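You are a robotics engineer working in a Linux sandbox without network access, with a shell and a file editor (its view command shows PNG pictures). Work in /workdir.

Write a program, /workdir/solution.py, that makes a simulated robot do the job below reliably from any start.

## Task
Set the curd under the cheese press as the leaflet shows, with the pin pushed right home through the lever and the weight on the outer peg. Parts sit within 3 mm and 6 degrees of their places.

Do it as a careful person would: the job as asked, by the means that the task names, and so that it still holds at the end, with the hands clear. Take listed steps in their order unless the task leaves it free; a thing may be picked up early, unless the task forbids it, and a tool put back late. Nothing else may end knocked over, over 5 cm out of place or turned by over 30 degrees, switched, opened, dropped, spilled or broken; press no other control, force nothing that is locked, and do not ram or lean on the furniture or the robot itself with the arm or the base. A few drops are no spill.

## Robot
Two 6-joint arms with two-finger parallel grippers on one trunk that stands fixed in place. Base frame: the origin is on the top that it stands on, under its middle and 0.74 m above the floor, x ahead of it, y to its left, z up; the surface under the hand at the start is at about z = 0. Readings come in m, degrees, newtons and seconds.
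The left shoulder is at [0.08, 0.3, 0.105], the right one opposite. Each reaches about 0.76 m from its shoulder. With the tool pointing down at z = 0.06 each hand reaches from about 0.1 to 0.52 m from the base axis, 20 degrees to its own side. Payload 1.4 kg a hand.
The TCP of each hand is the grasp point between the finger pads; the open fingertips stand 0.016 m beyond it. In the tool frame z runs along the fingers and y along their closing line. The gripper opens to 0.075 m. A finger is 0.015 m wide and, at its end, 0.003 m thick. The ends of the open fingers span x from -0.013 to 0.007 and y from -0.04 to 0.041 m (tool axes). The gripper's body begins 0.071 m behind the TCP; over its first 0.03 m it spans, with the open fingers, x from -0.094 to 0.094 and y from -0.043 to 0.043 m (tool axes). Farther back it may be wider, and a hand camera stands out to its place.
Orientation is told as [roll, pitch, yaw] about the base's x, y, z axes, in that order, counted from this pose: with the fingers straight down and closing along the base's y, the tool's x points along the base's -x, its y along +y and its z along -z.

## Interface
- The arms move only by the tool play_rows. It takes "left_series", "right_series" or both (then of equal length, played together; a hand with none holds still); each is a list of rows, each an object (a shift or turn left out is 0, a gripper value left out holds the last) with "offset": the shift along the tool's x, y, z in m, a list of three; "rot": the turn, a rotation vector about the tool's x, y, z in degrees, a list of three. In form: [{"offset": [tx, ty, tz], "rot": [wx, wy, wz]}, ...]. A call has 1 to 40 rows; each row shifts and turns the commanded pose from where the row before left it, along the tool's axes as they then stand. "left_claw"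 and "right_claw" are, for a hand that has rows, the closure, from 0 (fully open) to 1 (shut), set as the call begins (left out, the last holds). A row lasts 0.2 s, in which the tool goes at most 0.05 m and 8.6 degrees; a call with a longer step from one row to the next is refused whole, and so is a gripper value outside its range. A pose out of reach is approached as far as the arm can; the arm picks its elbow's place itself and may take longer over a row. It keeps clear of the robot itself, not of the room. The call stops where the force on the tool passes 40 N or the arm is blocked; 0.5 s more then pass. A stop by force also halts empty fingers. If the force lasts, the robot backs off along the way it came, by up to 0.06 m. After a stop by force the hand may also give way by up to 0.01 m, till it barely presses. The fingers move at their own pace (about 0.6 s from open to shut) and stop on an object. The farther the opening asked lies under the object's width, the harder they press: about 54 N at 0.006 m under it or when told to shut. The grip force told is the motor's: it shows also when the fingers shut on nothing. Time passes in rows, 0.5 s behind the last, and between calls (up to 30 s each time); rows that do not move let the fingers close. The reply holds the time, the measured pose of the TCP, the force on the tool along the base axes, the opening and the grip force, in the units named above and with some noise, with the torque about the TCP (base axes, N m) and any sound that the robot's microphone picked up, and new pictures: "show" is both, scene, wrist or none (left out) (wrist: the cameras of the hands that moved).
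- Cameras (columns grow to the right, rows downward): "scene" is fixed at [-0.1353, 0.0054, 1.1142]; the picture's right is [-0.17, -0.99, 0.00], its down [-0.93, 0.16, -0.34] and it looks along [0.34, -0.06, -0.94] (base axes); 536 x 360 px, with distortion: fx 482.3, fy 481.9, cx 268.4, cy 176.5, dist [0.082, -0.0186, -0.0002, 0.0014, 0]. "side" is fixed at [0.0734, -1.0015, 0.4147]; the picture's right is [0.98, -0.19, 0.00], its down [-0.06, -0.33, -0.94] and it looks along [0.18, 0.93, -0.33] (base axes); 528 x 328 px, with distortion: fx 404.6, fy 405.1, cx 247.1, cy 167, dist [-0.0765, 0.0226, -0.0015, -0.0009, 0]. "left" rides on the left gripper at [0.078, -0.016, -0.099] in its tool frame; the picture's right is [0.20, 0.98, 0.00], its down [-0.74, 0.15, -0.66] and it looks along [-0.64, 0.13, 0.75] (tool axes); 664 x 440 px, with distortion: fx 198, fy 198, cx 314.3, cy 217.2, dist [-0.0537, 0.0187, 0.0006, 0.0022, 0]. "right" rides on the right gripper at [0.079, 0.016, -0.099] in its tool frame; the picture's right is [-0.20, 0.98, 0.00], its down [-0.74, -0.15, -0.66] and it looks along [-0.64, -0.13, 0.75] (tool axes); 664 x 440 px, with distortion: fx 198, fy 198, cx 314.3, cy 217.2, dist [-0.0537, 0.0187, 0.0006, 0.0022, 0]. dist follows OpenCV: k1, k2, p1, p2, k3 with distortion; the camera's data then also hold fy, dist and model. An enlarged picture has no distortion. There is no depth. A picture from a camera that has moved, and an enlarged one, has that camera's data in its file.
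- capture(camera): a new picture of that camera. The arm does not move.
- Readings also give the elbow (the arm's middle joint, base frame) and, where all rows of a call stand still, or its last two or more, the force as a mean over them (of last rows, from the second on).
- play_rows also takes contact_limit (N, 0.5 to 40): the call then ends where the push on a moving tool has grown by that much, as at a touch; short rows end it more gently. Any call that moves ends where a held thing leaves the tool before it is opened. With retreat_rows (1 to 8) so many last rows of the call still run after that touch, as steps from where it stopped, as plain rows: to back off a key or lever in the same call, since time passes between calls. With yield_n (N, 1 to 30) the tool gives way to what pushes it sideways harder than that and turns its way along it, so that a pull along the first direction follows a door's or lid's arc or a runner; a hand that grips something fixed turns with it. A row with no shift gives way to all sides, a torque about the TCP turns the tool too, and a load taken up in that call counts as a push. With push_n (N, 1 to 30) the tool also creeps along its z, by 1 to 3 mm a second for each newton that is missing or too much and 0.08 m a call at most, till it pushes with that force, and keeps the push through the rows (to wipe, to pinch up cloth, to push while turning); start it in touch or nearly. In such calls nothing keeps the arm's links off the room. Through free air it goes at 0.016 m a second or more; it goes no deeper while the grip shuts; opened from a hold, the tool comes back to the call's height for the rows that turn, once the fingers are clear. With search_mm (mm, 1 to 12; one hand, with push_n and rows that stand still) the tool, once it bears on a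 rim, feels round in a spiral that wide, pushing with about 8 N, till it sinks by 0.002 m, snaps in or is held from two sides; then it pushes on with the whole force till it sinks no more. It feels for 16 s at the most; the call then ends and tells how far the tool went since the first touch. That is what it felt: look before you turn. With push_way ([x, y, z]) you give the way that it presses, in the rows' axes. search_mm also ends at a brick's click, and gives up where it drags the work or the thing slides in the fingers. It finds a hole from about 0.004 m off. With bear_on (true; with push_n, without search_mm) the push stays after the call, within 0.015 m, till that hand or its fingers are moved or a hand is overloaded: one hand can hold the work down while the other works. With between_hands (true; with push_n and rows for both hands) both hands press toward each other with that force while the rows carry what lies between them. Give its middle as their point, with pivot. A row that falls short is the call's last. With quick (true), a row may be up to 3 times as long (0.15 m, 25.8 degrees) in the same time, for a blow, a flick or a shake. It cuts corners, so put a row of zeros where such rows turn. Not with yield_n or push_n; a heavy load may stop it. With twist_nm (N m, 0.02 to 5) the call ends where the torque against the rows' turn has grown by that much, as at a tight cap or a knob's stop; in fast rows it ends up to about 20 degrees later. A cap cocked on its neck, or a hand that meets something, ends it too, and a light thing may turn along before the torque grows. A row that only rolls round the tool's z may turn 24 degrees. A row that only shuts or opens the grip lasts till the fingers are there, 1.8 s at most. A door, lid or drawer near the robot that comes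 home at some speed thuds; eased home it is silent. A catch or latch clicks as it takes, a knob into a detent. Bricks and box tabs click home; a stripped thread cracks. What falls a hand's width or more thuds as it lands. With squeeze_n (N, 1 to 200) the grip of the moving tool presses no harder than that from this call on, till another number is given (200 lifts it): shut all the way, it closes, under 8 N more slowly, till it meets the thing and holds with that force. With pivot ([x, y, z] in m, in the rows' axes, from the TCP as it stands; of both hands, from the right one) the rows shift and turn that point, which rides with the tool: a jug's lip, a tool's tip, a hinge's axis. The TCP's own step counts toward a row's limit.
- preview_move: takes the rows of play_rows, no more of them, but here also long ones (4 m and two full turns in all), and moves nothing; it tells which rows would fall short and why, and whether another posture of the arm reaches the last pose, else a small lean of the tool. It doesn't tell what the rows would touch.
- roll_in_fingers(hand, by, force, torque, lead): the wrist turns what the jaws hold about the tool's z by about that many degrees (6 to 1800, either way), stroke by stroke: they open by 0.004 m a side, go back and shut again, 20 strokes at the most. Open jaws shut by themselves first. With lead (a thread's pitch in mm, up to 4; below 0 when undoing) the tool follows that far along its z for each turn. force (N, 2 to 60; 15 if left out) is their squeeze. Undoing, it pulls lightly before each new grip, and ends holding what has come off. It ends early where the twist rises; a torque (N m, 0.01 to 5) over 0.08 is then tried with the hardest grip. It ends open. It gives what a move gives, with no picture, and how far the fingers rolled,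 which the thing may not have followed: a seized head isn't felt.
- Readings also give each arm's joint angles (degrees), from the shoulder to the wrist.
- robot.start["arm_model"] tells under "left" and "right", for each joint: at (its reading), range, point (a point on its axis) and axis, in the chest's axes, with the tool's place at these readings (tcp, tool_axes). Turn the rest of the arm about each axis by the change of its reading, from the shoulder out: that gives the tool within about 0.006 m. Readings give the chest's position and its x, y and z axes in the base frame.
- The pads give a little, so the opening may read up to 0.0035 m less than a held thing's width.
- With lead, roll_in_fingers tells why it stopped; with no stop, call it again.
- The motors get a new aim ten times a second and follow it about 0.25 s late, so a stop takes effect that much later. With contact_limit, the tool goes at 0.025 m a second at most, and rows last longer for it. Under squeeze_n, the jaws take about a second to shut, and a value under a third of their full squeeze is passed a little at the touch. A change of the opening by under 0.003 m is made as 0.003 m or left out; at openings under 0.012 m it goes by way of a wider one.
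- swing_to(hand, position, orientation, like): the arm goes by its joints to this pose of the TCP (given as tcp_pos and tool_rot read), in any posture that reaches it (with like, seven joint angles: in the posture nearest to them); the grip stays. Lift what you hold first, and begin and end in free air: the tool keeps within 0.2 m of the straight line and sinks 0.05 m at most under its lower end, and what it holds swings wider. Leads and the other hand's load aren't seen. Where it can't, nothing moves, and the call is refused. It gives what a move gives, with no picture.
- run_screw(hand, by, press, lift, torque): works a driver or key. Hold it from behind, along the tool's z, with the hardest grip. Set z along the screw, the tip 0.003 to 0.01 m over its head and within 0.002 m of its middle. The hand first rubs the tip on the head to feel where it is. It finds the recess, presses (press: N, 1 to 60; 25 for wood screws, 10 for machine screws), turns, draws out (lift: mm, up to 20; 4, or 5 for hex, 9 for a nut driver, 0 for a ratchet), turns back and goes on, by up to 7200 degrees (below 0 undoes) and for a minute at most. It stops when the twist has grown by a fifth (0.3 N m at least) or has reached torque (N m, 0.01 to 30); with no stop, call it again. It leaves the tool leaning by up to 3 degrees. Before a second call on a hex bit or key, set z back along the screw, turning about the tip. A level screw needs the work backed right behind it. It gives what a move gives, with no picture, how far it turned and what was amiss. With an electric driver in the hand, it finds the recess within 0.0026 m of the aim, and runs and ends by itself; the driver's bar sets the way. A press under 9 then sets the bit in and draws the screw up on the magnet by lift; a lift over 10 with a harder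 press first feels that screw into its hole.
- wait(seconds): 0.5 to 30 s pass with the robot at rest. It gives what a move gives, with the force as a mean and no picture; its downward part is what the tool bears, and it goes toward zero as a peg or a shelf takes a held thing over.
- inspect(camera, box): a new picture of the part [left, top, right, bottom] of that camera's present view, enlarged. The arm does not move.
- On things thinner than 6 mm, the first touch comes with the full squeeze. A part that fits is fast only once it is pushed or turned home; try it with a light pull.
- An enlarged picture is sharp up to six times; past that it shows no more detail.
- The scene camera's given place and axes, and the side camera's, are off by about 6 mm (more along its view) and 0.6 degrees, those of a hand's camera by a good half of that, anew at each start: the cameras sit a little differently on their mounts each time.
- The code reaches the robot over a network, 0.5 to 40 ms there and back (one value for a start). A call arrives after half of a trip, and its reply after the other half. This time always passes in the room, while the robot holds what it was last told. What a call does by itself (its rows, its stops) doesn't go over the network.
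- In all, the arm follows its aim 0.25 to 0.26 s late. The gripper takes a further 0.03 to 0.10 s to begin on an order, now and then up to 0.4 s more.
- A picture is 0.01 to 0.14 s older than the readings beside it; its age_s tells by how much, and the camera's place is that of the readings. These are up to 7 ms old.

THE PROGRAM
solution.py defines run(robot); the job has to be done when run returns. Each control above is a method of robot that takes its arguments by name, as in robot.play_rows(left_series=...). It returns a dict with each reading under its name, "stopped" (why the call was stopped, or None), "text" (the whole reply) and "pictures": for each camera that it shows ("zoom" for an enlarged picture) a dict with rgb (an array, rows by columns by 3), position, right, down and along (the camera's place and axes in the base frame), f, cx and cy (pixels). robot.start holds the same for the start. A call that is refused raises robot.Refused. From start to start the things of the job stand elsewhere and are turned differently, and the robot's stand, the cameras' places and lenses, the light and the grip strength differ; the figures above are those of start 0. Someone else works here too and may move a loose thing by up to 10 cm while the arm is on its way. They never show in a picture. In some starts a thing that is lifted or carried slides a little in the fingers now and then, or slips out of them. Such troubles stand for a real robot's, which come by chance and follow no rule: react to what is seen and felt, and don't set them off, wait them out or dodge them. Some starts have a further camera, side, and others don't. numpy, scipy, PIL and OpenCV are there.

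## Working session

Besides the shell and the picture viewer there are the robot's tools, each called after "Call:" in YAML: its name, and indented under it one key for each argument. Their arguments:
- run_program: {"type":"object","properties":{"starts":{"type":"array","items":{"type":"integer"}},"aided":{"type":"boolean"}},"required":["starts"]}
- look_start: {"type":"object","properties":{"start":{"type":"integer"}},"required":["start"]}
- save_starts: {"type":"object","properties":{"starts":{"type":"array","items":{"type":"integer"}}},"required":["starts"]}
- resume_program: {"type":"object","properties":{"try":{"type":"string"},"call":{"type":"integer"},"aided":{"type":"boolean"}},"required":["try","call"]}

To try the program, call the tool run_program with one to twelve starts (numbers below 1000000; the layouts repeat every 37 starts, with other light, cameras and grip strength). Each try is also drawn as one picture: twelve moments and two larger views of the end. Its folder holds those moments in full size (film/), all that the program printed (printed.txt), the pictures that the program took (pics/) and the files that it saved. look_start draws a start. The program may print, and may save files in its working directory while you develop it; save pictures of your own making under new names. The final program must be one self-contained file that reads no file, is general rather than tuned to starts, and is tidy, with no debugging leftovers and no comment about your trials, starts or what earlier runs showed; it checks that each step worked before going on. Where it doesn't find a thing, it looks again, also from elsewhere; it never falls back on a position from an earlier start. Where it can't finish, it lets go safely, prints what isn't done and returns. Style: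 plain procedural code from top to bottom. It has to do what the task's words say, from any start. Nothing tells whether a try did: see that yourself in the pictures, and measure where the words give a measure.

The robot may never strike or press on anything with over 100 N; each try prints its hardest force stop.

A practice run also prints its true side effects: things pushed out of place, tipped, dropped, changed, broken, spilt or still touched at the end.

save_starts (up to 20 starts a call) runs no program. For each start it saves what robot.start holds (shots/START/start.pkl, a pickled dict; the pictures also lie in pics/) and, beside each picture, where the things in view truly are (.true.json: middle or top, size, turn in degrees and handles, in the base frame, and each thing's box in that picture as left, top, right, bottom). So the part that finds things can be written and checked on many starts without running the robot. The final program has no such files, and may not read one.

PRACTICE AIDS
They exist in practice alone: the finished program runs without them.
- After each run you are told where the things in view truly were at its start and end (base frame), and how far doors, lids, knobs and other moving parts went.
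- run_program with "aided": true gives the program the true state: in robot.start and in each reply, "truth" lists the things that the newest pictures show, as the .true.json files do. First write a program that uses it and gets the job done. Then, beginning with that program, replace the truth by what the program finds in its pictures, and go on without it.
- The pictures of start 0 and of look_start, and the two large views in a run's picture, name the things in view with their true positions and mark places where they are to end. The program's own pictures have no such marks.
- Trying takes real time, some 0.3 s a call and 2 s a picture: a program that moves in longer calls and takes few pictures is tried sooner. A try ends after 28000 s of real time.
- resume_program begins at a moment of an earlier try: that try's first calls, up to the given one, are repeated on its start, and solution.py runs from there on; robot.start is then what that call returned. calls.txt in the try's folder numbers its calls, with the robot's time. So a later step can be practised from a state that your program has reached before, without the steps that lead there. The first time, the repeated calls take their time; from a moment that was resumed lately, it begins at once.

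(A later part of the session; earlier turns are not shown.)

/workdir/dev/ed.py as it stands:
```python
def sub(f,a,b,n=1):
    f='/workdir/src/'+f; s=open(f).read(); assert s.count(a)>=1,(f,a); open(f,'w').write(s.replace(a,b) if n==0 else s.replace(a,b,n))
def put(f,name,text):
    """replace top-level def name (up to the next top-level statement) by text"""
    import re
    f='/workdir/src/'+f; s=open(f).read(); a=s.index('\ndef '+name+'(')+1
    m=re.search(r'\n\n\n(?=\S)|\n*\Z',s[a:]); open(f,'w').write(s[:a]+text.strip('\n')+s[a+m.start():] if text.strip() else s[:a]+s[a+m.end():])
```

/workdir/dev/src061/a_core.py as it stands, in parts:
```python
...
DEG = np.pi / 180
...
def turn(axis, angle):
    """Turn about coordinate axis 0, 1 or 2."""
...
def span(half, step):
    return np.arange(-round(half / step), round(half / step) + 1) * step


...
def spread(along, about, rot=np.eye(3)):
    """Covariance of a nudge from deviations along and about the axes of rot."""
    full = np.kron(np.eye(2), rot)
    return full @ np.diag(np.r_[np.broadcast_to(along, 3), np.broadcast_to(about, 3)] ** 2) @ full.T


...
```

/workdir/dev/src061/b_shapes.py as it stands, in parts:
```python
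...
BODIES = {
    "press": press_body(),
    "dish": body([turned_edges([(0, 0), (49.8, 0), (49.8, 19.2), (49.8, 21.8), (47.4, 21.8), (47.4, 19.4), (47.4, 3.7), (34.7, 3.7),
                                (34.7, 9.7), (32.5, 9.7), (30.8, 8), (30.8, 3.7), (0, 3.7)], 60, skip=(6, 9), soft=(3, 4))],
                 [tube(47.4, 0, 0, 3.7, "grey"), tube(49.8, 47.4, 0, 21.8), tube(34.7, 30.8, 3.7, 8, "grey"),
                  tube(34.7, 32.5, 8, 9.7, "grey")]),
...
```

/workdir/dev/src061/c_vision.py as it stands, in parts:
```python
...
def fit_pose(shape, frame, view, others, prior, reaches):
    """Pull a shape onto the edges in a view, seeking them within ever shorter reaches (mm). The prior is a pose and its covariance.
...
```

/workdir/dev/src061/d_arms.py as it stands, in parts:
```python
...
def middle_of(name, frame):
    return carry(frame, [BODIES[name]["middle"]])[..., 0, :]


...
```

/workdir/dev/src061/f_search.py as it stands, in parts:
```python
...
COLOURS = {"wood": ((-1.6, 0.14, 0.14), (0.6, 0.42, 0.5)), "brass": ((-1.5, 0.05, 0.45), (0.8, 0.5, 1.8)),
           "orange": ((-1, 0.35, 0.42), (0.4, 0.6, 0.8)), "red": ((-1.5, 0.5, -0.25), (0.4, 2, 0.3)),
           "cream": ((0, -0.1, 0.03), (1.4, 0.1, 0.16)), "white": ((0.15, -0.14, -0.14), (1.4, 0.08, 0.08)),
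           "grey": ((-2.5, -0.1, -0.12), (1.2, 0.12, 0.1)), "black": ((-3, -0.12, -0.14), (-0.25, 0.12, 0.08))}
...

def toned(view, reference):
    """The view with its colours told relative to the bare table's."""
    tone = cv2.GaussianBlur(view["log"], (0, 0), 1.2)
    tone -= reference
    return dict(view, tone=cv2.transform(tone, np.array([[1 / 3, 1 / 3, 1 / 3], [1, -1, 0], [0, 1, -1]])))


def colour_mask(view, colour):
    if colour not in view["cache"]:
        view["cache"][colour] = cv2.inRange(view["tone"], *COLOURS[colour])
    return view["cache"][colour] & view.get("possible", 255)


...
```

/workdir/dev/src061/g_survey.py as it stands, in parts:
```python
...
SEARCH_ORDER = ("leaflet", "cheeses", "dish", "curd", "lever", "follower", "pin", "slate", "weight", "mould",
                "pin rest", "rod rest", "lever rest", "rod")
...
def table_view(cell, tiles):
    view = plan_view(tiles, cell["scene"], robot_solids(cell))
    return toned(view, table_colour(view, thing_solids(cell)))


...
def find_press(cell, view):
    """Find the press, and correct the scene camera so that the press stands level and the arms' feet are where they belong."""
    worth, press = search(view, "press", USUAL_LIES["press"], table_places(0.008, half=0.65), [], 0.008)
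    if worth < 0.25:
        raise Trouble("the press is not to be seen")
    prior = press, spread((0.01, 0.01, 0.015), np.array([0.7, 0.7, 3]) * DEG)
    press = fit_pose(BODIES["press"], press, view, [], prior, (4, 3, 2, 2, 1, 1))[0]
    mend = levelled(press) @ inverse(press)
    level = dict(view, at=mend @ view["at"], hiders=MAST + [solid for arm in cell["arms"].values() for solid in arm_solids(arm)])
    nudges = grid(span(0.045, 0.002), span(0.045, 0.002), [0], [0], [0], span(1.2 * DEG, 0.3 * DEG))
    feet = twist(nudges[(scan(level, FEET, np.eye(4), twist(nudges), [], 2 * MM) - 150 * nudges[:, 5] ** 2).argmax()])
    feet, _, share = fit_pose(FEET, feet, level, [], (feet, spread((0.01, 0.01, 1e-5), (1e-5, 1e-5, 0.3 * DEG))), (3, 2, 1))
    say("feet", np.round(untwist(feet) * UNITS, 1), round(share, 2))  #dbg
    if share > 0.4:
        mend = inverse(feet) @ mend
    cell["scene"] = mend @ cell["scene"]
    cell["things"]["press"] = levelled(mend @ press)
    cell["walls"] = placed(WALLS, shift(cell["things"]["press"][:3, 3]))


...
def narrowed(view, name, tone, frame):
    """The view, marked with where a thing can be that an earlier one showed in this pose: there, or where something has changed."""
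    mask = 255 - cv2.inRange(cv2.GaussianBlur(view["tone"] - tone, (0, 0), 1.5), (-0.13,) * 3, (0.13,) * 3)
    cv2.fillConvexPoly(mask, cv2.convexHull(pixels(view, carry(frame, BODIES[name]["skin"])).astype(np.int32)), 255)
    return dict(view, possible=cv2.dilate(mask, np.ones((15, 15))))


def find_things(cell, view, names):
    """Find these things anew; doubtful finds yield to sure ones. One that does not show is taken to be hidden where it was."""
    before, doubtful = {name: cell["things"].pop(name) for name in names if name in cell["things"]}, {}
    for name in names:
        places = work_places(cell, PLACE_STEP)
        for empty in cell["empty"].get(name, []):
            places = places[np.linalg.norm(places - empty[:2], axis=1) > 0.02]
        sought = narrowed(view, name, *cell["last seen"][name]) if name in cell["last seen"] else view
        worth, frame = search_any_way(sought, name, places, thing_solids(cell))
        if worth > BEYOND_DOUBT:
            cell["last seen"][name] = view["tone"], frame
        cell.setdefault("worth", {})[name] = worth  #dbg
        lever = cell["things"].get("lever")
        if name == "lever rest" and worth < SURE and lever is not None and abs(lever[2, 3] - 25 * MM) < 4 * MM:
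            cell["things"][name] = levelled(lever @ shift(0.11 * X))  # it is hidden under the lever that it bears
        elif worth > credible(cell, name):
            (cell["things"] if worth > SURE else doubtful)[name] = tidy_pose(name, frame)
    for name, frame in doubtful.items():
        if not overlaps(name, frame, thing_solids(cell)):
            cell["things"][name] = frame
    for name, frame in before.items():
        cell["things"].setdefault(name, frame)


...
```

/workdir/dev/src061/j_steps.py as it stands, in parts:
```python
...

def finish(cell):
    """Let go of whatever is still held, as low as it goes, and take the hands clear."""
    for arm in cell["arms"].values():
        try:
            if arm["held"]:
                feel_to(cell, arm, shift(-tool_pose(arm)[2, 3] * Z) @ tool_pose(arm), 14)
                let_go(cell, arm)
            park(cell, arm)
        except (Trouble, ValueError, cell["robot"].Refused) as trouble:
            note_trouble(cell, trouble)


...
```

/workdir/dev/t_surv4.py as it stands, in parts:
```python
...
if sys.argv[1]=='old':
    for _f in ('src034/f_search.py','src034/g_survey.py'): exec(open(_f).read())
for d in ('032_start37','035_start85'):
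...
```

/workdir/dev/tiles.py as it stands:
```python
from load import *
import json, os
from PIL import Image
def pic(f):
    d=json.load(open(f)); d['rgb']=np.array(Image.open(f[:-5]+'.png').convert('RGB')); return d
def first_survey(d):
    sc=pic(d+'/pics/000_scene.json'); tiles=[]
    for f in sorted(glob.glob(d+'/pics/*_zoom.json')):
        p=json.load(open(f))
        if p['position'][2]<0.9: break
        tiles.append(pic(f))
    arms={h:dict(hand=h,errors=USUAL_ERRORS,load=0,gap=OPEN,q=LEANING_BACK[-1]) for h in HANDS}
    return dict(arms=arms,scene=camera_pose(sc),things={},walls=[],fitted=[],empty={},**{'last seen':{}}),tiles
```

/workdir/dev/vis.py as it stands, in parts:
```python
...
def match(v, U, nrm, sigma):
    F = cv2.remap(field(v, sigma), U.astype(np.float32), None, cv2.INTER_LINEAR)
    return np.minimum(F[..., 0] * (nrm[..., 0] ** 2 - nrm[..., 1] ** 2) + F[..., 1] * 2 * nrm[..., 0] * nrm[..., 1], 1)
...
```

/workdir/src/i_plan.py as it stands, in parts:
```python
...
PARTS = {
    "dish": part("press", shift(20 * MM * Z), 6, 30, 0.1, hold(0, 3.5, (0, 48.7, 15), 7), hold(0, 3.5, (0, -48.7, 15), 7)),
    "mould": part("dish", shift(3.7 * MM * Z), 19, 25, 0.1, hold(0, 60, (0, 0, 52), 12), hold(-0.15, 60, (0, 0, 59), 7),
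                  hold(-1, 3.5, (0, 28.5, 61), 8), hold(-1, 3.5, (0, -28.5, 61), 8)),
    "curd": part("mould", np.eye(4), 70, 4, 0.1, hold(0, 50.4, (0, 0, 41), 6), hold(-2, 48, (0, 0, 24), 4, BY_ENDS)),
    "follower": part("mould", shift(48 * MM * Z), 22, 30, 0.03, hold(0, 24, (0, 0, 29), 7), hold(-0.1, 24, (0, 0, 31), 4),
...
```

View /workdir/pics/a.png

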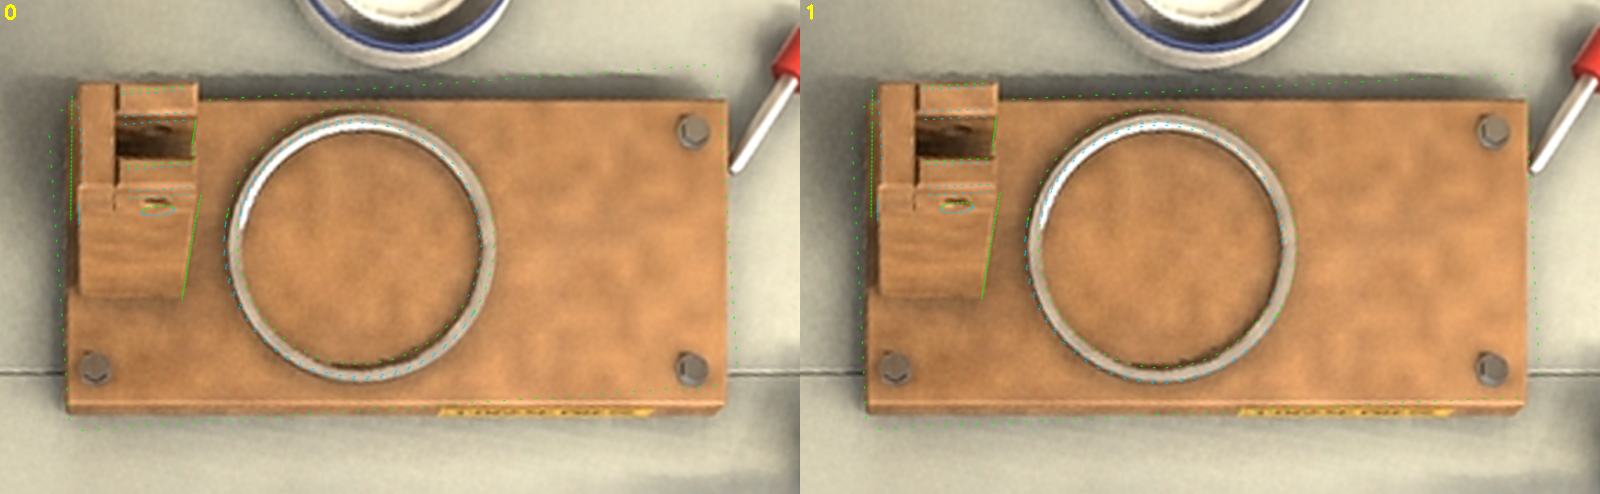

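```bash
cd /workdir/dev; python - <<'E'
from ed import *
sub('g_survey.py','''    prior = press, spread((0.01, 0.01, 0.015), np.array([0.7, 0.7, 3]) * DEG)
    press = fit_pose(BODIES["press"], press, view, [], prior, (4, 3, 2, 2, 1, 1))[0]
''','''    doubt = spread((0.01, 0.01, 0.015), np.array([0.7, 0.7, 3]) * DEG)
    fits = [fit_pose(BODIES["press"], start, view, [], (start, doubt), (4, 3, 2, 2, 1, 1)) for start in press @ turn(2, span(6, 2) * DEG)]
    say("press fits", np.round([fit[2] for fit in fits], 2))  #dbg
    press = max(fits, key=lambda fit: fit[2])[0]
''')
put('f_search.py','toned','''
def toned(view, reference):
    """The view with its colours told relative to the bare table's: as they show, and as they may be where it is burnt out."""
    tone = cv2.GaussianBlur(view["log"], (0, 0), 1.2)
    tone -= reference
    mix = np.array([[1 / 3, 1 / 3, 1 / 3], [1, -1, 0], [0, 1, -1]])
    return dict(view, tone=cv2.transform(tone, mix), burnt=cv2.transform(tone + np.float32(0.1) * (view["rgb"] > 248), mix))
''')
sub('f_search.py','''cv2.inRange(view["tone"], *COLOURS[colour])''','''cv2.inRange(view["tone"], *COLOURS[colour]) | cv2.inRange(view["burnt"], *COLOURS[colour])''')
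E
cat > t_first2.py <<'E'
from tiles import *
import re
say=lambda *a: None
import load
N={'whey dish':'dish','cheese mould':'mould','cheese curd':'curd','wooden follower':'follower','push rod':'rod','press lever':'lever','pivot pin':'pin','iron weight':'weight','lever rest':'lever rest','pin rest':'pin rest','rod rest':'rod rest','curd slate':'slate'}
LOG=[]
load.say=lambda *a: LOG.append(a)
for d in sys.argv[1:]:
    if not glob.glob(d+'/cp*dish*') or not os.path.exists(d+'/v001_survey.pkl'): continue
    T={}
    for l in open(d+'/log.txt'):
        if l.startswith('survey'): break
        m=re.match(r'TRUE (.*) (\[.*\])',l)
        if m and m[1] in N: T[N[m[1]]]=np.array(eval(m[2]))
    LOG.clear(); t0=time.time()
    cell,tiles=first_survey(d)
    find_press(cell, table_view(cell, tiles)); view=table_view(cell,tiles)
    find_things(cell,view,list(SEARCH_ORDER)); W={k:round(float(v),2) for k,v in cell['worth'].items()}
    out=[]
    for n in SEARCH_ORDER:
        if n not in cell['things']: out.append(f'{n} MISSING {W.get(n)}')
        elif n in T:
            e=np.linalg.norm(middle_of(n,cell['things'][n])[:2]*1000-T[n][:2])
            if e>(25 if n=='lever' else 12): out.append(f'{n} WRONG {e:.0f} {W.get(n)} at {np.round(middle_of(n,cell["things"][n])*1000)}')
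    P=cell['things']['press']
    print(d[-12:], round(np.degrees(np.arctan2(P[1,0],P[0,0])),1), round(P[0,3]*1000), LOG[0][1], W['rod'], out, round(time.time()-t0), flush=True)
E
export OMP_NUM_THREADS=1 OPENBLAS_NUM_THREADS=1; (python t_first2.py ../runs/061_start* ../runs/052_start* > /tmp/a.txt 2>&1 &  python t_first2.py ../runs/051_start* ../runs/055_start* ../runs/060_start94 > /tmp/b.txt 2>&1; wait); cat /tmp/a.txt /tmp/b.txt
```

```text
Still running in the background as job /tmp/bash_jobs.1000/7b768b9e704a (pid 21696).
```

```bash
cat /tmp/a.txt /tmp/b.txt | cut -c1-220
```

```text
061_start222 -90.2 251 [0.53 0.63 0.93 0.86 0.74 0.61 0.56] 0.62 ['slate MISSING 0.38'] 25
061_start223 -90.2 301 [0.47 0.58 0.88 0.88 0.85 0.55 0.5 ] 0.58 ['cheeses MISSING 0.11'] 25
061_start224 -90.1 299 [0.46 0.43 0.92 0.92 0.92 0.42 0.46] 0.75 ['lever MISSING 0.37'] 47
061_start225 -90.1 300 [0.52 0.54 0.92 0.92 0.92 0.58 0.59] 0.72 [] 25
061_start226 -90.1 301 [0.89 0.87 0.92 0.48 0.53 0.5  0.49] 0.57 [] 45
061_start227 -89.9 301 [0.45 0.7  0.89 0.89 0.74 0.55 0.51] 0.57 [] 30
061_start228 -90.0 300 [0.55 0.53 0.94 0.94 0.94 0.52 0.57] 0.62 ['slate MISSING 0.33', 'lever rest WRONG 20 0.33 at [ 426. -387.    7.]'] 27
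061_start229 -90.1 299 [0.56 0.54 0.87 0.87 0.85 0.73 0.48] 0.65 [] 28
061_start230 -90.0 301 [0.52 0.57 0.9  0.89 0.89 0.66 0.58] 0.56 ['cheeses MISSING 0.14'] 26
061_start231 -89.9 251 [0.48 0.83 0.87 0.87 0.88 0.47 0.47] 0.47 ['rod WRONG 383 0.47 at [186. 284.  25.]'] 89
061_start232 -90.3 253 [0.46 0.47 0.87 0.87 0.87 0.53 0.49] 0.51 [] 35
061_start233 -90.0 300 [0.49 0.53 0.92 0.92 0.92 0.51 0.51] 0.61 [] 37
052_start185 -90.0 251 [0.55 0.71 0.91 0.91 0.91 0.61 0.58] 0.58 [] 24
052_start186 -90.1 301 [0.51 0.79 0.91 0.91 0.85 0.55 0.53] 0.58 [] 28
052_start187 -90.2 301 [0.6  0.62 0.9  0.9  0.81 0.63 0.59] 0.55 ['cheeses MISSING 0.04', 'rod WRONG 647 0.55 at [327. 135.  77.]'] 96
052_start188 -90.1 301 [0.45 0.48 0.95 0.95 0.95 0.55 0.52] 0.7 [] 24
052_start189 -90.1 300 [0.59 0.61 0.86 0.88 0.88 0.59 0.59] 0.6 [] 33
052_start190 -90.0 301 [0.51 0.59 0.92 0.92 0.8  0.56 0.59] 0.61 [] 35
052_start191 -90.2 300 [0.53 0.53 0.92 0.92 0.92 0.51 0.55] 0.74 ['lever rest WRONG 20 0.44 at [ 425. -388.    7.]'] 32
052_start192 -90.1 299 [0.55 0.7  0.89 0.89 0.84 0.58 0.52] 0.65 [] 25
052_start193 -90.1 300 [0.55 0.8  0.95 0.95 0.88 0.65 0.6 ] 0.64 ['cheeses MISSING 0.0'] 24
052_start194 -90.2 251 [0.64 0.7  0.92 0.92 0.89 0.61 0.63] 0.66 ['cheeses MISSING 0.14'] 22
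052_start195 -90.2 251 [0.49 0.58 0.92 0.91 0.91 0.6  0.59] 0.53 [] 37
052_start196 -90.1 301 [0.47 0.45 0.91 0.91 0.91 0.45 0.49] 0.53 [] 50
051_start149 -90.2 299 [0.49 0.89 0.88 0.88 0.79 0.45 0.47] 0.67 [] 30
051_start152 -90.1 299 [0.49 0.46 0.88 0.87 0.87 0.48 0.47] 0.61 ['rod WRONG 468 0.61 at [396. 157.  22.]'] 27
051_start155 -90.1 298 [0.53 0.61 0.91 0.91 0.86 0.66 0.57] 0.63 [] 29
051_start158 -90.0 251 [0.49 0.48 0.91 0.91 0.91 0.48 0.53] 0.54 [] 38
051_start161 -90.1 301 [0.54 0.57 0.92 0.93 0.92 0.65 0.56] 0.59 ['cheeses MISSING 0.03'] 27
051_start164 -90.1 300 [0.47 0.51 0.93 0.93 0.93 0.51 0.5 ] 0.6 [] 26
051_start167 -90.1 301 [0.5  0.47 0.91 0.9  0.91 0.48 0.47] 0.56 [] 25
051_start170 -90.0 300 [0.47 0.46 0.85 0.85 0.85 0.45 0.42] 0.69 [] 14
051_start173 -90.0 300 [0.56 0.56 0.93 0.93 0.93 0.69 0.5 ] 0.56 [] 33
051_start174 -90.2 299 [0.45 0.5  0.84 0.84 0.84 0.42 0.5 ] 0.51 [] 36
051_start176 -90.1 301 [0.52 0.53 0.91 0.91 0.91 0.53 0.53] 0.52 [] 48
051_start178 -90.1 300 [0.49 0.65 0.91 0.91 0.86 0.55 0.58] 0.72 [] 27
055_start197 -90.0 300 [0.54 0.48 0.93 0.93 0.92 0.53 0.55] 0.93 [] 36
055_start198 -90.1 301 [0.57 0.58 0.91 0.9  0.9  0.57 0.57] 0.55 [] 27
055_start199 -90.1 301 [0.49 0.59 0.89 0.89 0.74 0.54 0.59] 0.61 [] 21
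055_start200 -90.1 299 [0.5  0.48 0.9  0.9  0.86 0.48 0.48] 0.65 [] 22
055_start201 -90.0 300 [0.49 0.54 0.93 0.94 0.93 0.51 0.56] 0.6 [] 29
055_start202 -90.1 301 [0.46 0.45 0.93 0.92 0.92 0.47 0.5 ] 0.5 [] 37
055_start203 -90.1 301 [0.48 0.49 0.89 0.89 0.89 0.5  0.53] 0.65 [] 40
055_start204 -90.0 301 [0.46 0.46 0.9  0.9  0.9  0.48 0.49] 0.56 [] 26
055_start205 -89.9 302 [0.47 0.53 0.88 0.79 0.8  0.61 0.53] 0.55 [] 61
055_start206 -89.8 251 [0.5  0.51 0.92 0.92 0.92 0.54 0.49] 0.53 [] 31
055_start207 -90.1 300 [0.45 0.48 0.87 0.87 0.87 0.48 0.49] 0.76 [] 14
055_start208 -90.0 301 [0.53 0.59 0.87 0.87 0.87 0.64 0.52] 0.74 [] 38
/060_start94 -90.2 301 [0.63 0.77 0.93 0.88 0.88 0.69 0.62] 0.47 [] 99
```

```bash
cd /workdir/dev; python - <<'E'
from ed import *
sub('g_survey.py','''        sought = narrowed(''','''        if "mould" in cell["things"] and "mould" not in cell["fitted"]:  # its many edges give false finds within it
            places = places[np.linalg.norm(places - middle_of("mould", cell["things"]["mould"])[:2], axis=1) > 0.036]
        sought = narrowed(''')
E
for r in 061_start223 061_start230 052_start187 052_start193 052_start194 051_start161; do grep -m1 "^survey" ../runs/$r/log.txt | cut -c1-50; done
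export OMP_NUM_THREADS=1 OPENBLAS_NUM_THREADS=1; (python t_first2.py ../runs/061_start231 ../runs/051_start152 > /tmp/a.txt 2>&1 &  python t_first2.py ../runs/052_start187 > /tmp/b.txt 2>&1; wait); cat /tmp/a.txt /tmp/b.txt; python sn.py 223 1 900 001_; cp ../pics/a.png ../pics/b1.png;  python sn.py 230 1 900 001_; python - <<'E'
from PIL import Image
a,b=Image.open('/workdir/pics/b1.png'),Image.open('/workdir/pics/a.png'); c=Image.new('RGB',(1800,a.height)); c.paste(a,(0,0)); c.paste(b,(900,0)); c.save('/workdir/pics/a.png')
E
```

```text
survey {'leaflet': 0.93, 'cheeses': 0.11, 'dish': 
survey {'leaflet': 0.92, 'cheeses': 0.15, 'dish': 
survey {'leaflet': 0.84, 'cheeses': 0.03, 'dish': 
survey {'leaflet': 0.83, 'cheeses': 0.0, 'dish': 0
survey {'leaflet': 0.84, 'cheeses': 0.15, 'dish': 
survey {'leaflet': 0.86, 'cheeses': 0.04, 'dish': 
061_start231 -89.9 251 [0.48 0.83 0.87 0.87 0.88 0.47 0.47] 0.45 [] 87
051_start152 -90.1 299 [0.49 0.46 0.88 0.87 0.87 0.48 0.47] 0.58 [] 28
052_start187 -90.2 301 [0.6  0.62 0.9  0.9  0.81 0.63 0.59] 0.46 ['cheeses MISSING 0.04'] 93
```

View /workdir/pics/a.png

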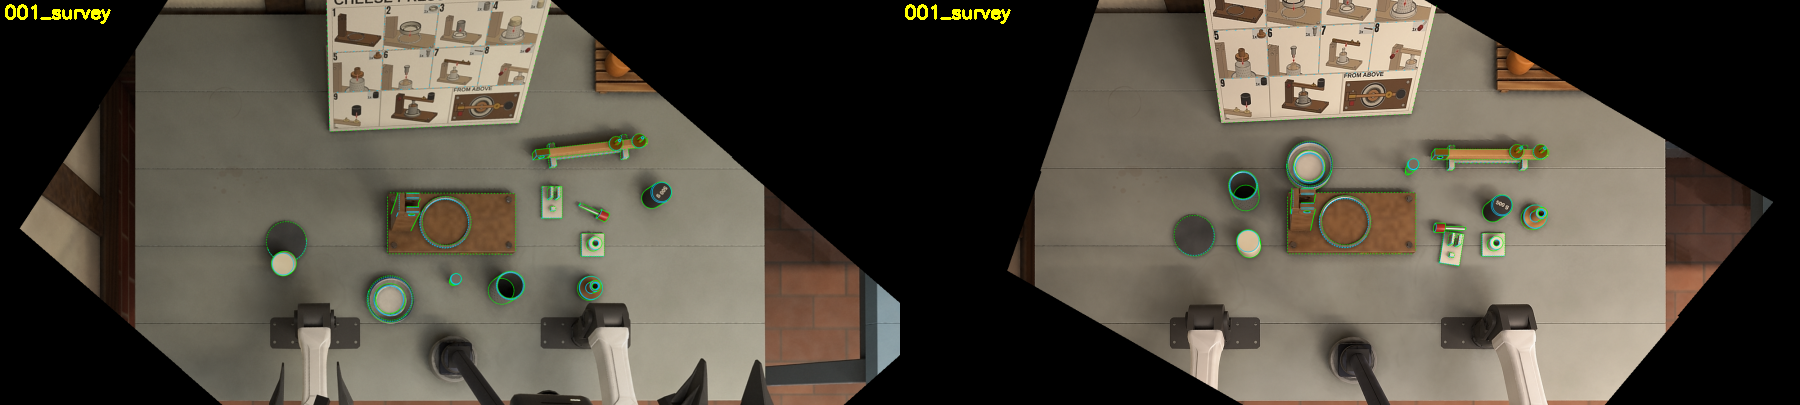

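```bash
cd /workdir/dev; python - <<'E'
from ed import *
sub('j_steps.py','''    finish(cell)
    say("END", cell["fitted"])  #dbg
    missing = [name for name in PARTS if name not in cell["fitted"]]
''','''    checked = cell["fitted"][:-1] if cell["upset"] else cell["fitted"]
    missing = [name for name in PARTS if name not in checked]
    finish(cell)
    say("END", cell["fitted"])  #dbg
''')
E
./go.sh
```

```text
(no output)
```

Call:
run_program:
  starts: [266,268,234,235,236,237,238,239,240,241,242,243]
  aided: true

```text
start 266: the program ran to its end; ended at 583 s after 468 calls; force stops 0; side effects: none; picture: runs/063_start266/film.png
truly, at the start (base frame, m): whey dish middle [0.317, 0.12, 0.011], turned 165.0 degrees; cheese mould middle [0.147, -0.109, 0.035], turned -109.0 degrees; cheese curd middle [0.283, 0.307, 0.028], turned -4.0 degrees; wooden follower middle [0.262, -0.285, 0.018], turned -95.0 degrees; push rod middle [0.15, -0.243, 0.022], turned -91.0 degrees; press lever middle [0.544, -0.438, 0.021], turned -76.0 degrees; pivot pin middle [0.336, -0.377, 0.01], turned -83.0 degrees; iron weight middle [0.258, -0.499, 0.023], turned 30.0 degrees; pin rest middle [0.35, -0.325, 0.014], turned -90.0 degrees; curd slate middle [0.337, 0.283, 0.004], turned -101.0 degrees; lever rest middle [0.445, -0.4, 0.007], turned -90.0 degrees; rod rest middle [0.255, -0.415, 0.01], turned -90.0 degrees; leaflet middle [0.514, 0.059, 0.133], turned -88.0 degrees; ripening cheese middle [0.65, -0.465, 0.034], turned -90.0 degrees; ripening cheese middle [0.65, -0.54, 0.034], turned -90.0 degrees; ripening slats middle [0.65, -0.54, 0.007], turned -90.0 degrees
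truly, at the end (base frame, m): whey dish middle [0.299, -0.085, 0.031], turned -122.0 degrees; cheese mould middle [0.299, -0.084, 0.059], turned -139.0 degrees; cheese curd middle [0.301, -0.084, 0.048], turned -31.0 degrees; wooden follower middle [0.298, -0.085, 0.09], turned -76.0 degrees; push rod middle [0.298, -0.085, 0.116], turned -1.0 degrees; press lever middle [0.3, -0.103, 0.158], turned -90.0 degrees; pivot pin middle [0.292, 0.005, 0.15], turned -90.0 degrees; iron weight middle [0.3, -0.206, 0.182], turned 105.0 degrees
The curd is under the press.

start 268: the program ran to its end; ended at 481 s after 411 calls; force stops 0; side effects: none; picture: runs/063_start268/film.png
truly, at the start (base frame, m): whey dish middle [0.396, 0.17, 0.011], turned 93.0 degrees; cheese mould middle [0.184, 0.279, 0.035], turned -178.0 degrees; cheese curd middle [0.104, 0.079, 0.024], turned -152.0 degrees; wooden follower middle [0.03, -0.167, 0.018], turned -53.0 degrees; push rod middle [0.139, -0.096, 0.022], turned 160.0 degrees; press lever middle [0.442, -0.062, 0.021], turned -87.0 degrees; pivot pin middle [0.332, -0.103, 0.01], turned 147.0 degrees; iron weight middle [0.32, -0.293, 0.023], turned -57.0 degrees; lever rest middle [0.402, -0.179, 0.007], turned -92.0 degrees; pin rest middle [0.3, -0.175, 0.014], turned -90.0 degrees; ripening cheese middle [0.6, -0.315, 0.034], turned -90.0 degrees; rod rest middle [0.205, -0.265, 0.01], turned -90.0 degrees; curd slate middle [0.225, 0.395, 0.004], turned -90.0 degrees; ripening cheese middle [0.6, -0.39, 0.034], turned -90.0 degrees; ripening slats middle [0.6, -0.39, 0.007], turned -90.0 degrees; ripening cheese middle [0.6, -0.465, 0.034], turned -90.0 degrees
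truly, at the end (base frame, m): whey dish middle [0.251, 0.065, 0.031], turned -9.0 degrees; cheese mould middle [0.251, 0.065, 0.059], turned -58.0 degrees; cheese curd middle [0.251, 0.064, 0.048], turned 178.0 degrees; wooden follower middle [0.25, 0.065, 0.09], turned -173.0 degrees; push rod middle [0.25, 0.065, 0.116], turned 160.0 degrees; press lever middle [0.25, 0.047, 0.158], turned -90.0 degrees; pivot pin middle [0.243, 0.155, 0.15], turned -90.0 degrees; iron weight middle [0.25, -0.056, 0.182], turned 17.0 degrees
The curd is under the press.

start 234: the program ran to its end; ended at 549 s after 436 calls; force stops 0; side effects: none; picture: runs/063_start234/film.png
truly, at the start (base frame, m): whey dish middle [0.171, -0.1, 0.011], turned 153.0 degrees; cheese mould middle [0.322, 0.101, 0.035], turned 67.0 degrees; cheese curd middle [0.146, 0.177, 0.024], turned 56.0 degrees; wooden follower middle [0.151, -0.34, 0.018], turned -93.0 degrees; push rod middle [0.146, -0.223, 0.022], turned -96.0 degrees; press lever middle [0.456, -0.414, 0.035], turned -91.0 degrees; pivot pin middle [0.355, -0.401, 0.01], turned 43.0 degrees; iron weight middle [0.221, -0.516, 0.023], turned 12.0 degrees; pin rest middle [0.364, -0.325, 0.014], turned -112.0 degrees; lever rest middle [0.456, -0.416, 0.007], turned -91.0 degrees; curd slate middle [0.275, 0.245, 0.004], turned -90.0 degrees; rod rest middle [0.255, -0.415, 0.01], turned -90.0 degrees; leaflet middle [0.626, -0.104, 0.133], turned -82.0 degrees; ripening cheese middle [0.65, -0.465, 0.034], turned -90.0 degrees; ripening cheese middle [0.65, -0.54, 0.034], turned -90.0 degrees; ripening slats middle [0.65, -0.54, 0.007], turned -90.0 degrees
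truly, at the end (base frame, m): whey dish middle [0.3, -0.085, 0.031], turned 134.0 degrees; cheese mould middle [0.299, -0.085, 0.059], turned -173.0 degrees; cheese curd middle [0.301, -0.085, 0.048], turned 40.0 degrees; wooden follower middle [0.299, -0.085, 0.09], turned 147.0 degrees; push rod middle [0.299, -0.086, 0.116], turned -7.0 degrees; press lever middle [0.3, -0.103, 0.158], turned -90.0 degrees; pivot pin middle [0.292, 0.005, 0.15], turned 91.0 degrees; iron weight middle [0.3, -0.207, 0.182], turned 72.0 degrees
The curd is under the press.

start 235: the program ran to its end; ended at 562 s after 444 calls; force stops 0; side effects: none; picture: runs/063_start235/film.png
truly, at the start (base frame, m): whey dish middle [0.446, 0.027, 0.011], turned 176.0 degrees; cheese mould middle [0.406, 0.275, 0.035], turned -100.0 degrees; cheese curd middle [0.185, 0.378, 0.031], turned -175.0 degrees; wooden follower middle [0.164, -0.063, 0.018], turned 115.0 degrees; push rod middle [0.149, -0.181, 0.022], turned -27.0 degrees; press lever middle [0.468, -0.246, 0.035], turned -92.0 degrees; pivot pin middle [0.369, -0.171, 0.01], turned -89.0 degrees; iron weight middle [0.235, -0.247, 0.023], turned -91.0 degrees; pin rest middle [0.35, -0.225, 0.014], turned -90.0 degrees; lever rest middle [0.468, -0.249, 0.007], turned -92.0 degrees; rod rest middle [0.255, -0.315, 0.01], turned -90.0 degrees; curd slate middle [0.221, 0.371, 0.004], turned -84.0 degrees; ripening cheese middle [0.65, -0.365, 0.034], turned -90.0 degrees; leaflet middle [0.633, 0.108, 0.133], turned -92.0 degrees; ripening cheese middle [0.65, -0.44, 0.034], turned -90.0 degrees; ripening slats middle [0.65, -0.44, 0.007], turned -90.0 degrees
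truly, at the end (base frame, m): whey dish middle [0.301, 0.016, 0.031], turned -125.0 degrees; cheese mould middle [0.301, 0.016, 0.059], turned 3.0 degrees; cheese curd middle [0.299, 0.015, 0.048], turned 153.0 degrees; wooden follower middle [0.301, 0.017, 0.09], turned 115.0 degrees; push rod middle [0.301, 0.016, 0.116], turned 18.0 degrees; press lever middle [0.3, -0.003, 0.158], turned -90.0 degrees; pivot pin middle [0.292, 0.105, 0.15], turned -90.0 degrees; iron weight middle [0.299, -0.106, 0.182], turned -106.0 degrees
The curd is under the press.

start 236: the program ran to its end; ended at 687 s after 543 calls; force stops 0; side effects: none; picture: runs/063_start236/film.png
truly, at the start (base frame, m): whey dish middle [0.34, 0.221, 0.011], turned -19.0 degrees; cheese mould middle [0.155, 0.195, 0.035], turned 80.0 degrees; cheese curd middle [0.153, 0.398, 0.024], turned 135.0 degrees; wooden follower middle [0.157, -0.295, 0.018], turned -111.0 degrees; push rod middle [0.184, -0.045, 0.022], turned 88.0 degrees; press lever middle [0.526, -0.324, 0.021], turned -73.0 degrees; pivot pin middle [0.522, -0.142, 0.01], turned -131.0 degrees; iron weight middle [0.382, -0.394, 0.023], turned -2.0 degrees; lever rest middle [0.445, -0.3, 0.007], turned -90.0 degrees; curd slate middle [0.275, 0.345, 0.004], turned -90.0 degrees; rod rest middle [0.255, -0.315, 0.01], turned -90.0 degrees; pin rest middle [0.451, -0.134, 0.014], turned -50.0 degrees; leaflet middle [0.602, 0.143, 0.133], turned -91.0 degrees; ripening cheese middle [0.65, -0.365, 0.034], turned -90.0 degrees; ripening cheese middle [0.65, -0.44, 0.034], turned -90.0 degrees; ripening slats middle [0.65, -0.44, 0.007], turned -90.0 degrees
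truly, at the end (base frame, m): whey dish middle [0.3, 0.014, 0.031], turned -171.0 degrees; cheese mould middle [0.301, 0.014, 0.059], turned 66.0 degrees; cheese curd middle [0.302, 0.013, 0.048], turned 89.0 degrees; wooden follower middle [0.301, 0.015, 0.09], turned -1.0 degrees; push rod middle [0.3, 0.015, 0.116], turned 76.0 degrees; press lever middle [0.3, -0.003, 0.158], turned -90.0 degrees; pivot pin middle [0.292, 0.105, 0.15], turned -90.0 degrees; iron weight middle [0.301, -0.105, 0.182], turned 44.0 degrees
Trouble: stopped in row 5 (left hand): the held thing left the tool; the commanded pose is now the measured one
The curd is under the press.

start 237: the program ran to its end; ended at 575 s after 506 calls; force stops 0; side effects: none; picture: runs/063_start237/film.png
truly, at the start (base frame, m): whey dish middle [0.418, 0.399, 0.011], turned -133.0 degrees; cheese mould middle [0.169, 0.511, 0.035], turned -71.0 degrees; cheese curd middle [0.051, 0.512, 0.024], turned 111.0 degrees; wooden follower middle [0.436, 0.215, 0.018], turned 76.0 degrees; push rod middle [0.182, 0.014, 0.022], turned -48.0 degrees; press lever middle [0.52, 0.013, 0.021], turned -76.0 degrees; pivot pin middle [0.419, 0.017, 0.01], turned -157.0 degrees; iron weight middle [0.352, -0.053, 0.023], turned -111.0 degrees; leaflet middle [0.618, 0.415, 0.133], turned -91.0 degrees; pin rest middle [0.35, 0.075, 0.014], turned -90.0 degrees; ripening cheese middle [0.65, -0.215, 0.034], turned -90.0 degrees; ripening cheese middle [0.65, -0.14, 0.034], turned -90.0 degrees; ripening slats middle [0.65, -0.14, 0.007], turned -90.0 degrees; lever rest middle [0.445, 0.0, 0.007], turned -90.0 degrees; rod rest middle [0.255, -0.015, 0.01], turned -90.0 degrees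; ripening cheese middle [0.65, -0.065, 0.034], turned -90.0 degrees
truly, at the end (base frame, m): whey dish middle [0.3, 0.316, 0.031], turned 178.0 degrees; cheese mould middle [0.3, 0.316, 0.059], turned 19.0 degrees; cheese curd middle [0.301, 0.315, 0.048], turned 66.0 degrees; wooden follower middle [0.3, 0.315, 0.09], turned 90.0 degrees; push rod middle [0.3, 0.315, 0.116], turned 11.0 degrees; press lever middle [0.301, 0.297, 0.158], turned -90.0 degrees; pivot pin middle [0.292, 0.405, 0.15], turned -89.0 degrees; iron weight middle [0.3, 0.194, 0.182], turned -96.0 degrees
Trouble: stopped in row 5 (left hand): the held thing left the tool; the commanded pose is now the measured one
Trouble: stopped in row 6 (left hand): the held thing left the tool; the commanded pose is now the measured one
The curd is under the press.

start 238: the program ran to its end; ended at 578 s after 476 calls; force stops 0; side effects: none; picture: runs/063_start238/film.png
truly, at the start (base frame, m): whey dish middle [0.416, 0.334, 0.011], turned -86.0 degrees; cheese mould middle [0.229, 0.257, 0.035], turned -170.0 degrees; cheese curd middle [0.094, 0.066, 0.024], turned 26.0 degrees; wooden follower middle [0.17, -0.055, 0.018], turned -48.0 degrees; push rod middle [0.406, -0.371, 0.022], turned 84.0 degrees; press lever middle [0.497, -0.121, 0.021], turned 102.0 degrees; pivot pin middle [0.381, -0.135, 0.01], turned -102.0 degrees; iron weight middle [0.353, -0.267, 0.023], turned -119.0 degrees; lever rest middle [0.474, -0.23, 0.007], turned -86.0 degrees; rod rest middle [0.255, -0.265, 0.01], turned -90.0 degrees; pin rest middle [0.338, -0.158, 0.014], turned -112.0 degrees; curd slate middle [0.275, 0.395, 0.004], turned -90.0 degrees; ripening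 cheese middle [0.65, -0.315, 0.034], turned -90.0 degrees; ripening cheese middle [0.65, -0.39, 0.034], turned -90.0 degrees; ripening slats middle [0.65, -0.39, 0.007], turned -90.0 degrees; leaflet middle [0.652, 0.128, 0.133], turned -89.0 degrees
truly, at the end (base frame, m): whey dish middle [0.3, 0.064, 0.031], turned -132.0 degrees; cheese mould middle [0.301, 0.065, 0.059], turned 115.0 degrees; cheese curd middle [0.301, 0.065, 0.048], turned 101.0 degrees; wooden follower middle [0.301, 0.064, 0.09], turned 42.0 degrees; push rod middle [0.301, 0.065, 0.116], turned 159.0 degrees; press lever middle [0.301, 0.047, 0.158], turned -90.0 degrees; pivot pin middle [0.292, 0.155, 0.15], turned -90.0 degrees; iron weight middle [0.301, -0.055, 0.182], turned -90.0 degrees
The curd is under the press.

start 239: the program ran to its end; ended at 621 s after 521 calls; force stops 0; side effects: none; picture: runs/063_start239/film.png
truly, at the start (base frame, m): whey dish middle [0.413, 0.249, 0.011], turned 21.0 degrees; cheese mould middle [0.163, 0.085, 0.035], turned -117.0 degrees; cheese curd middle [0.202, 0.179, 0.024], turned -105.0 degrees; wooden follower middle [0.255, -0.426, 0.018], turned -130.0 degrees; push rod middle [0.184, -0.003, 0.022], turned 88.0 degrees; press lever middle [0.472, -0.105, 0.028], turned 91.0 degrees; pivot pin middle [0.354, -0.154, 0.01], turned -73.0 degrees; iron weight middle [0.221, -0.202, 0.023], turned 83.0 degrees; lever rest middle [0.44, -0.281, 0.007], turned -99.0 degrees; pin rest middle [0.35, -0.225, 0.014], turned -90.0 degrees; curd slate middle [0.275, 0.345, 0.004], turned -90.0 degrees; rod rest middle [0.255, -0.315, 0.01], turned -90.0 degrees; ripening cheese middle [0.65, -0.365,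 0.034], turned -90.0 degrees; ripening cheese middle [0.65, -0.44, 0.034], turned -90.0 degrees; ripening slats middle [0.65, -0.44, 0.007], turned -90.0 degrees; ripening cheese middle [0.65, -0.515, 0.034], turned -90.0 degrees
truly, at the end (base frame, m): whey dish middle [0.3, 0.015, 0.031], turned -11.0 degrees; cheese mould middle [0.3, 0.015, 0.059], turned -117.0 degrees; wooden follower middle [0.301, 0.014, 0.09], turned -69.0 degrees; push rod middle [0.301, 0.014, 0.116], turned 154.0 degrees; press lever middle [0.3, -0.003, 0.158], turned -90.0 degrees; pivot pin middle [0.292, 0.105, 0.15], turned -90.0 degrees; iron weight middle [0.3, -0.106, 0.182], turned 53.0 degrees
Trouble: stopped in row 8 (right hand): the held thing left the tool; the commanded pose is now the measured one
Trouble: the fingers did not close on the rod as they should
The curd is under the press.

start 240: the program ran to its end; ended at 632 s after 460 calls; force stops 0; side effects: none; picture: runs/063_start240/film.png
truly, at the start (base frame, m): whey dish middle [0.156, 0.049, 0.011], turned 0.0 degrees; cheese mould middle [0.463, -0.184, 0.035], turned -173.0 degrees; cheese curd middle [0.37, 0.122, 0.024], turned 100.0 degrees; wooden follower middle [0.157, -0.231, 0.018], turned -138.0 degrees; push rod middle [0.163, -0.471, 0.022], turned -127.0 degrees; press lever middle [0.514, -0.506, 0.021], turned -84.0 degrees; pivot pin middle [0.293, -0.412, 0.01], turned 34.0 degrees; iron weight middle [0.357, -0.55, 0.023], turned 91.0 degrees; rod rest middle [0.255, -0.515, 0.01], turned -90.0 degrees; curd slate middle [0.275, 0.145, 0.004], turned -90.0 degrees; pin rest middle [0.317, -0.382, 0.014], turned -95.0 degrees; lever rest middle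 [0.445, -0.5, 0.007], turned -90.0 degrees
truly, at the end (base frame, m): whey dish middle [0.301, -0.185, 0.031], turned -30.0 degrees; cheese mould middle [0.3, -0.185, 0.059], turned -114.0 degrees; cheese curd middle [0.301, -0.184, 0.048], turned 86.0 degrees; wooden follower middle [0.299, -0.185, 0.09], turned 43.0 degrees; push rod middle [0.299, -0.186, 0.116], turned -6.0 degrees; press lever middle [0.3, -0.203, 0.158], turned -90.0 degrees; pivot pin middle [0.292, -0.095, 0.15], turned 92.0 degrees; iron weight middle [0.3, -0.307, 0.183], turned 136.0 degrees
The curd is under the press.

start 241: the program ran to its end; ended at 532 s after 429 calls; force stops 0; side effects: none; picture: runs/063_start241/film.png
truly, at the start (base frame, m): whey dish middle [0.411, 0.295, 0.011], turned -116.0 degrees; cheese mould middle [0.152, 0.078, 0.035], turned 115.0 degrees; cheese curd middle [0.176, 0.239, 0.024], turned 80.0 degrees; wooden follower middle [0.472, 0.069, 0.018], turned 92.0 degrees; push rod middle [0.398, -0.104, 0.022], turned -37.0 degrees; press lever middle [0.426, -0.346, 0.031], turned -108.0 degrees; pivot pin middle [0.464, -0.098, 0.01], turned 14.0 degrees; iron weight middle [0.234, -0.183, 0.023], turned -7.0 degrees; lever rest middle [0.399, -0.305, 0.007], turned -97.0 degrees; pin rest middle [0.35, -0.175, 0.014], turned -90.0 degrees; rod rest middle [0.255, -0.265, 0.01], turned -90.0 degrees; curd slate middle [0.275, 0.395, 0.004], turned -90.0 degrees; ripening cheese middle [0.65, -0.315, 0.034], turned -90.0 degrees; ripening cheese middle [0.65, -0.39, 0.034], turned -90.0 degrees; ripening slats middle [0.65, -0.39, 0.007], turned -90.0 degrees; ripening cheese middle [0.65, -0.465, 0.034],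 turned -90.0 degrees
truly, at the end (base frame, m): whey dish middle [0.3, 0.065, 0.031], turned -151.0 degrees; cheese mould middle [0.301, 0.066, 0.059], turned -66.0 degrees; cheese curd middle [0.302, 0.066, 0.048], turned -175.0 degrees; wooden follower middle [0.3, 0.065, 0.09], turned 167.0 degrees; push rod middle [0.3, 0.065, 0.116], turned -7.0 degrees; press lever middle [0.3, 0.047, 0.158], turned -90.0 degrees; pivot pin middle [0.292, 0.155, 0.15], turned -89.0 degrees; iron weight middle [0.3, -0.056, 0.182], turned -33.0 degrees
Trouble: the right arm does not get where it should
The curd is under the press.

start 242: the program ran to its end; ended at 615 s after 476 calls; force stops 0; side effects: none; picture: runs/063_start242/film.png
truly, at the start (base frame, m): whey dish middle [0.442, 0.058, 0.011], turned -33.0 degrees; cheese mould middle [0.149, -0.104, 0.035], turned 91.0 degrees; cheese curd middle [0.314, 0.154, 0.028], turned 180.0 degrees; wooden follower middle [0.152, -0.277, 0.018], turned -102.0 degrees; push rod middle [0.134, -0.516, 0.022], turned 79.0 degrees; press lever middle [0.508, -0.507, 0.035], turned -71.0 degrees; pivot pin middle [0.415, -0.323, 0.01], turned -135.0 degrees; iron weight middle [0.364, -0.527, 0.023], turned -11.0 degrees; pin rest middle [0.35, -0.425, 0.014], turned -90.0 degrees; curd slate middle [0.262, 0.118, 0.004], turned -72.0 degrees; lever rest middle [0.509, -0.509, 0.007], turned -71.0 degrees; rod rest middle [0.255, -0.515, 0.01], turned -90.0 degrees; leaflet middle [0.656, -0.124, 0.133], turned -90.0 degrees; ripening cheese middle [0.65, -0.565, 0.034], turned -90.0 degrees; ripening cheese middle [0.65, -0.64, 0.034], turned -90.0 degrees; ripening slats middle [0.65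, -0.64, 0.007], turned -90.0 degrees
truly, at the end (base frame, m): whey dish middle [0.299, -0.185, 0.031], turned -19.0 degrees; cheese mould middle [0.3, -0.185, 0.059], turned 136.0 degrees; cheese curd middle [0.299, -0.184, 0.048], turned 168.0 degrees; wooden follower middle [0.299, -0.185, 0.09], turned -133.0 degrees; push rod middle [0.299, -0.186, 0.116], turned 169.0 degrees; press lever middle [0.3, -0.203, 0.158], turned -90.0 degrees; pivot pin middle [0.292, -0.095, 0.15], turned -90.0 degrees; iron weight middle [0.301, -0.306, 0.182], turned 16.0 degrees
The curd is under the press.

start 243: the program ran to its end; ended at 655 s after 552 calls; force stops 0; side effects: none; picture: runs/063_start243/film.png
truly, at the start (base frame, m): whey dish middle [0.38, 0.245, 0.011], turned -31.0 degrees; cheese mould middle [0.348, 0.383, 0.035], turned 141.0 degrees; cheese curd middle [0.136, 0.168, 0.024], turned -53.0 degrees; wooden follower middle [0.088, 0.054, 0.018], turned -18.0 degrees; push rod middle [0.537, -0.211, 0.022], turned -179.0 degrees; press lever middle [0.395, -0.247, 0.035], turned -90.0 degrees; pivot pin middle [0.318, -0.166, 0.01], turned -130.0 degrees; iron weight middle [0.199, -0.196, 0.023], turned -160.0 degrees; lever rest middle [0.395, -0.25, 0.007], turned -90.0 degrees; pin rest middle [0.29, -0.212, 0.014], turned -84.0 degrees; ripening cheese middle [0.6, -0.315, 0.034], turned -90.0 degrees; rod rest middle [0.205, -0.265, 0.01], turned -90.0 degrees; curd slate middle [0.225, 0.395, 0.004], turned -90.0 degrees; ripening cheese middle [0.6, -0.39, 0.034], turned -90.0 degrees; ripening slats middle [0.6, -0.39, 0.007], turned -90.0 degrees; leaflet middle [0.595, 0.124, 0.133], turned -92.0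 degrees
truly, at the end (base frame, m): whey dish middle [0.25, 0.065, 0.031], turned -66.0 degrees; cheese mould middle [0.25, 0.066, 0.059], turned 51.0 degrees; cheese curd middle [0.251, 0.066, 0.048], turned -85.0 degrees; wooden follower middle [0.249, 0.066, 0.09], turned -106.0 degrees; push rod middle [0.249, 0.066, 0.116], turned -135.0 degrees; press lever middle [0.25, 0.047, 0.158], turned -90.0 degrees; pivot pin middle [0.242, 0.155, 0.15], turned -90.0 degrees; iron weight middle [0.25, -0.056, 0.182], turned 132.0 degrees
Trouble: stopped in row 6 (right hand): the held thing left the tool; the commanded pose is now the measured one
Trouble: the lever is no longer in its place
Trouble: the weight lies the other way round
The curd is under the press.
```

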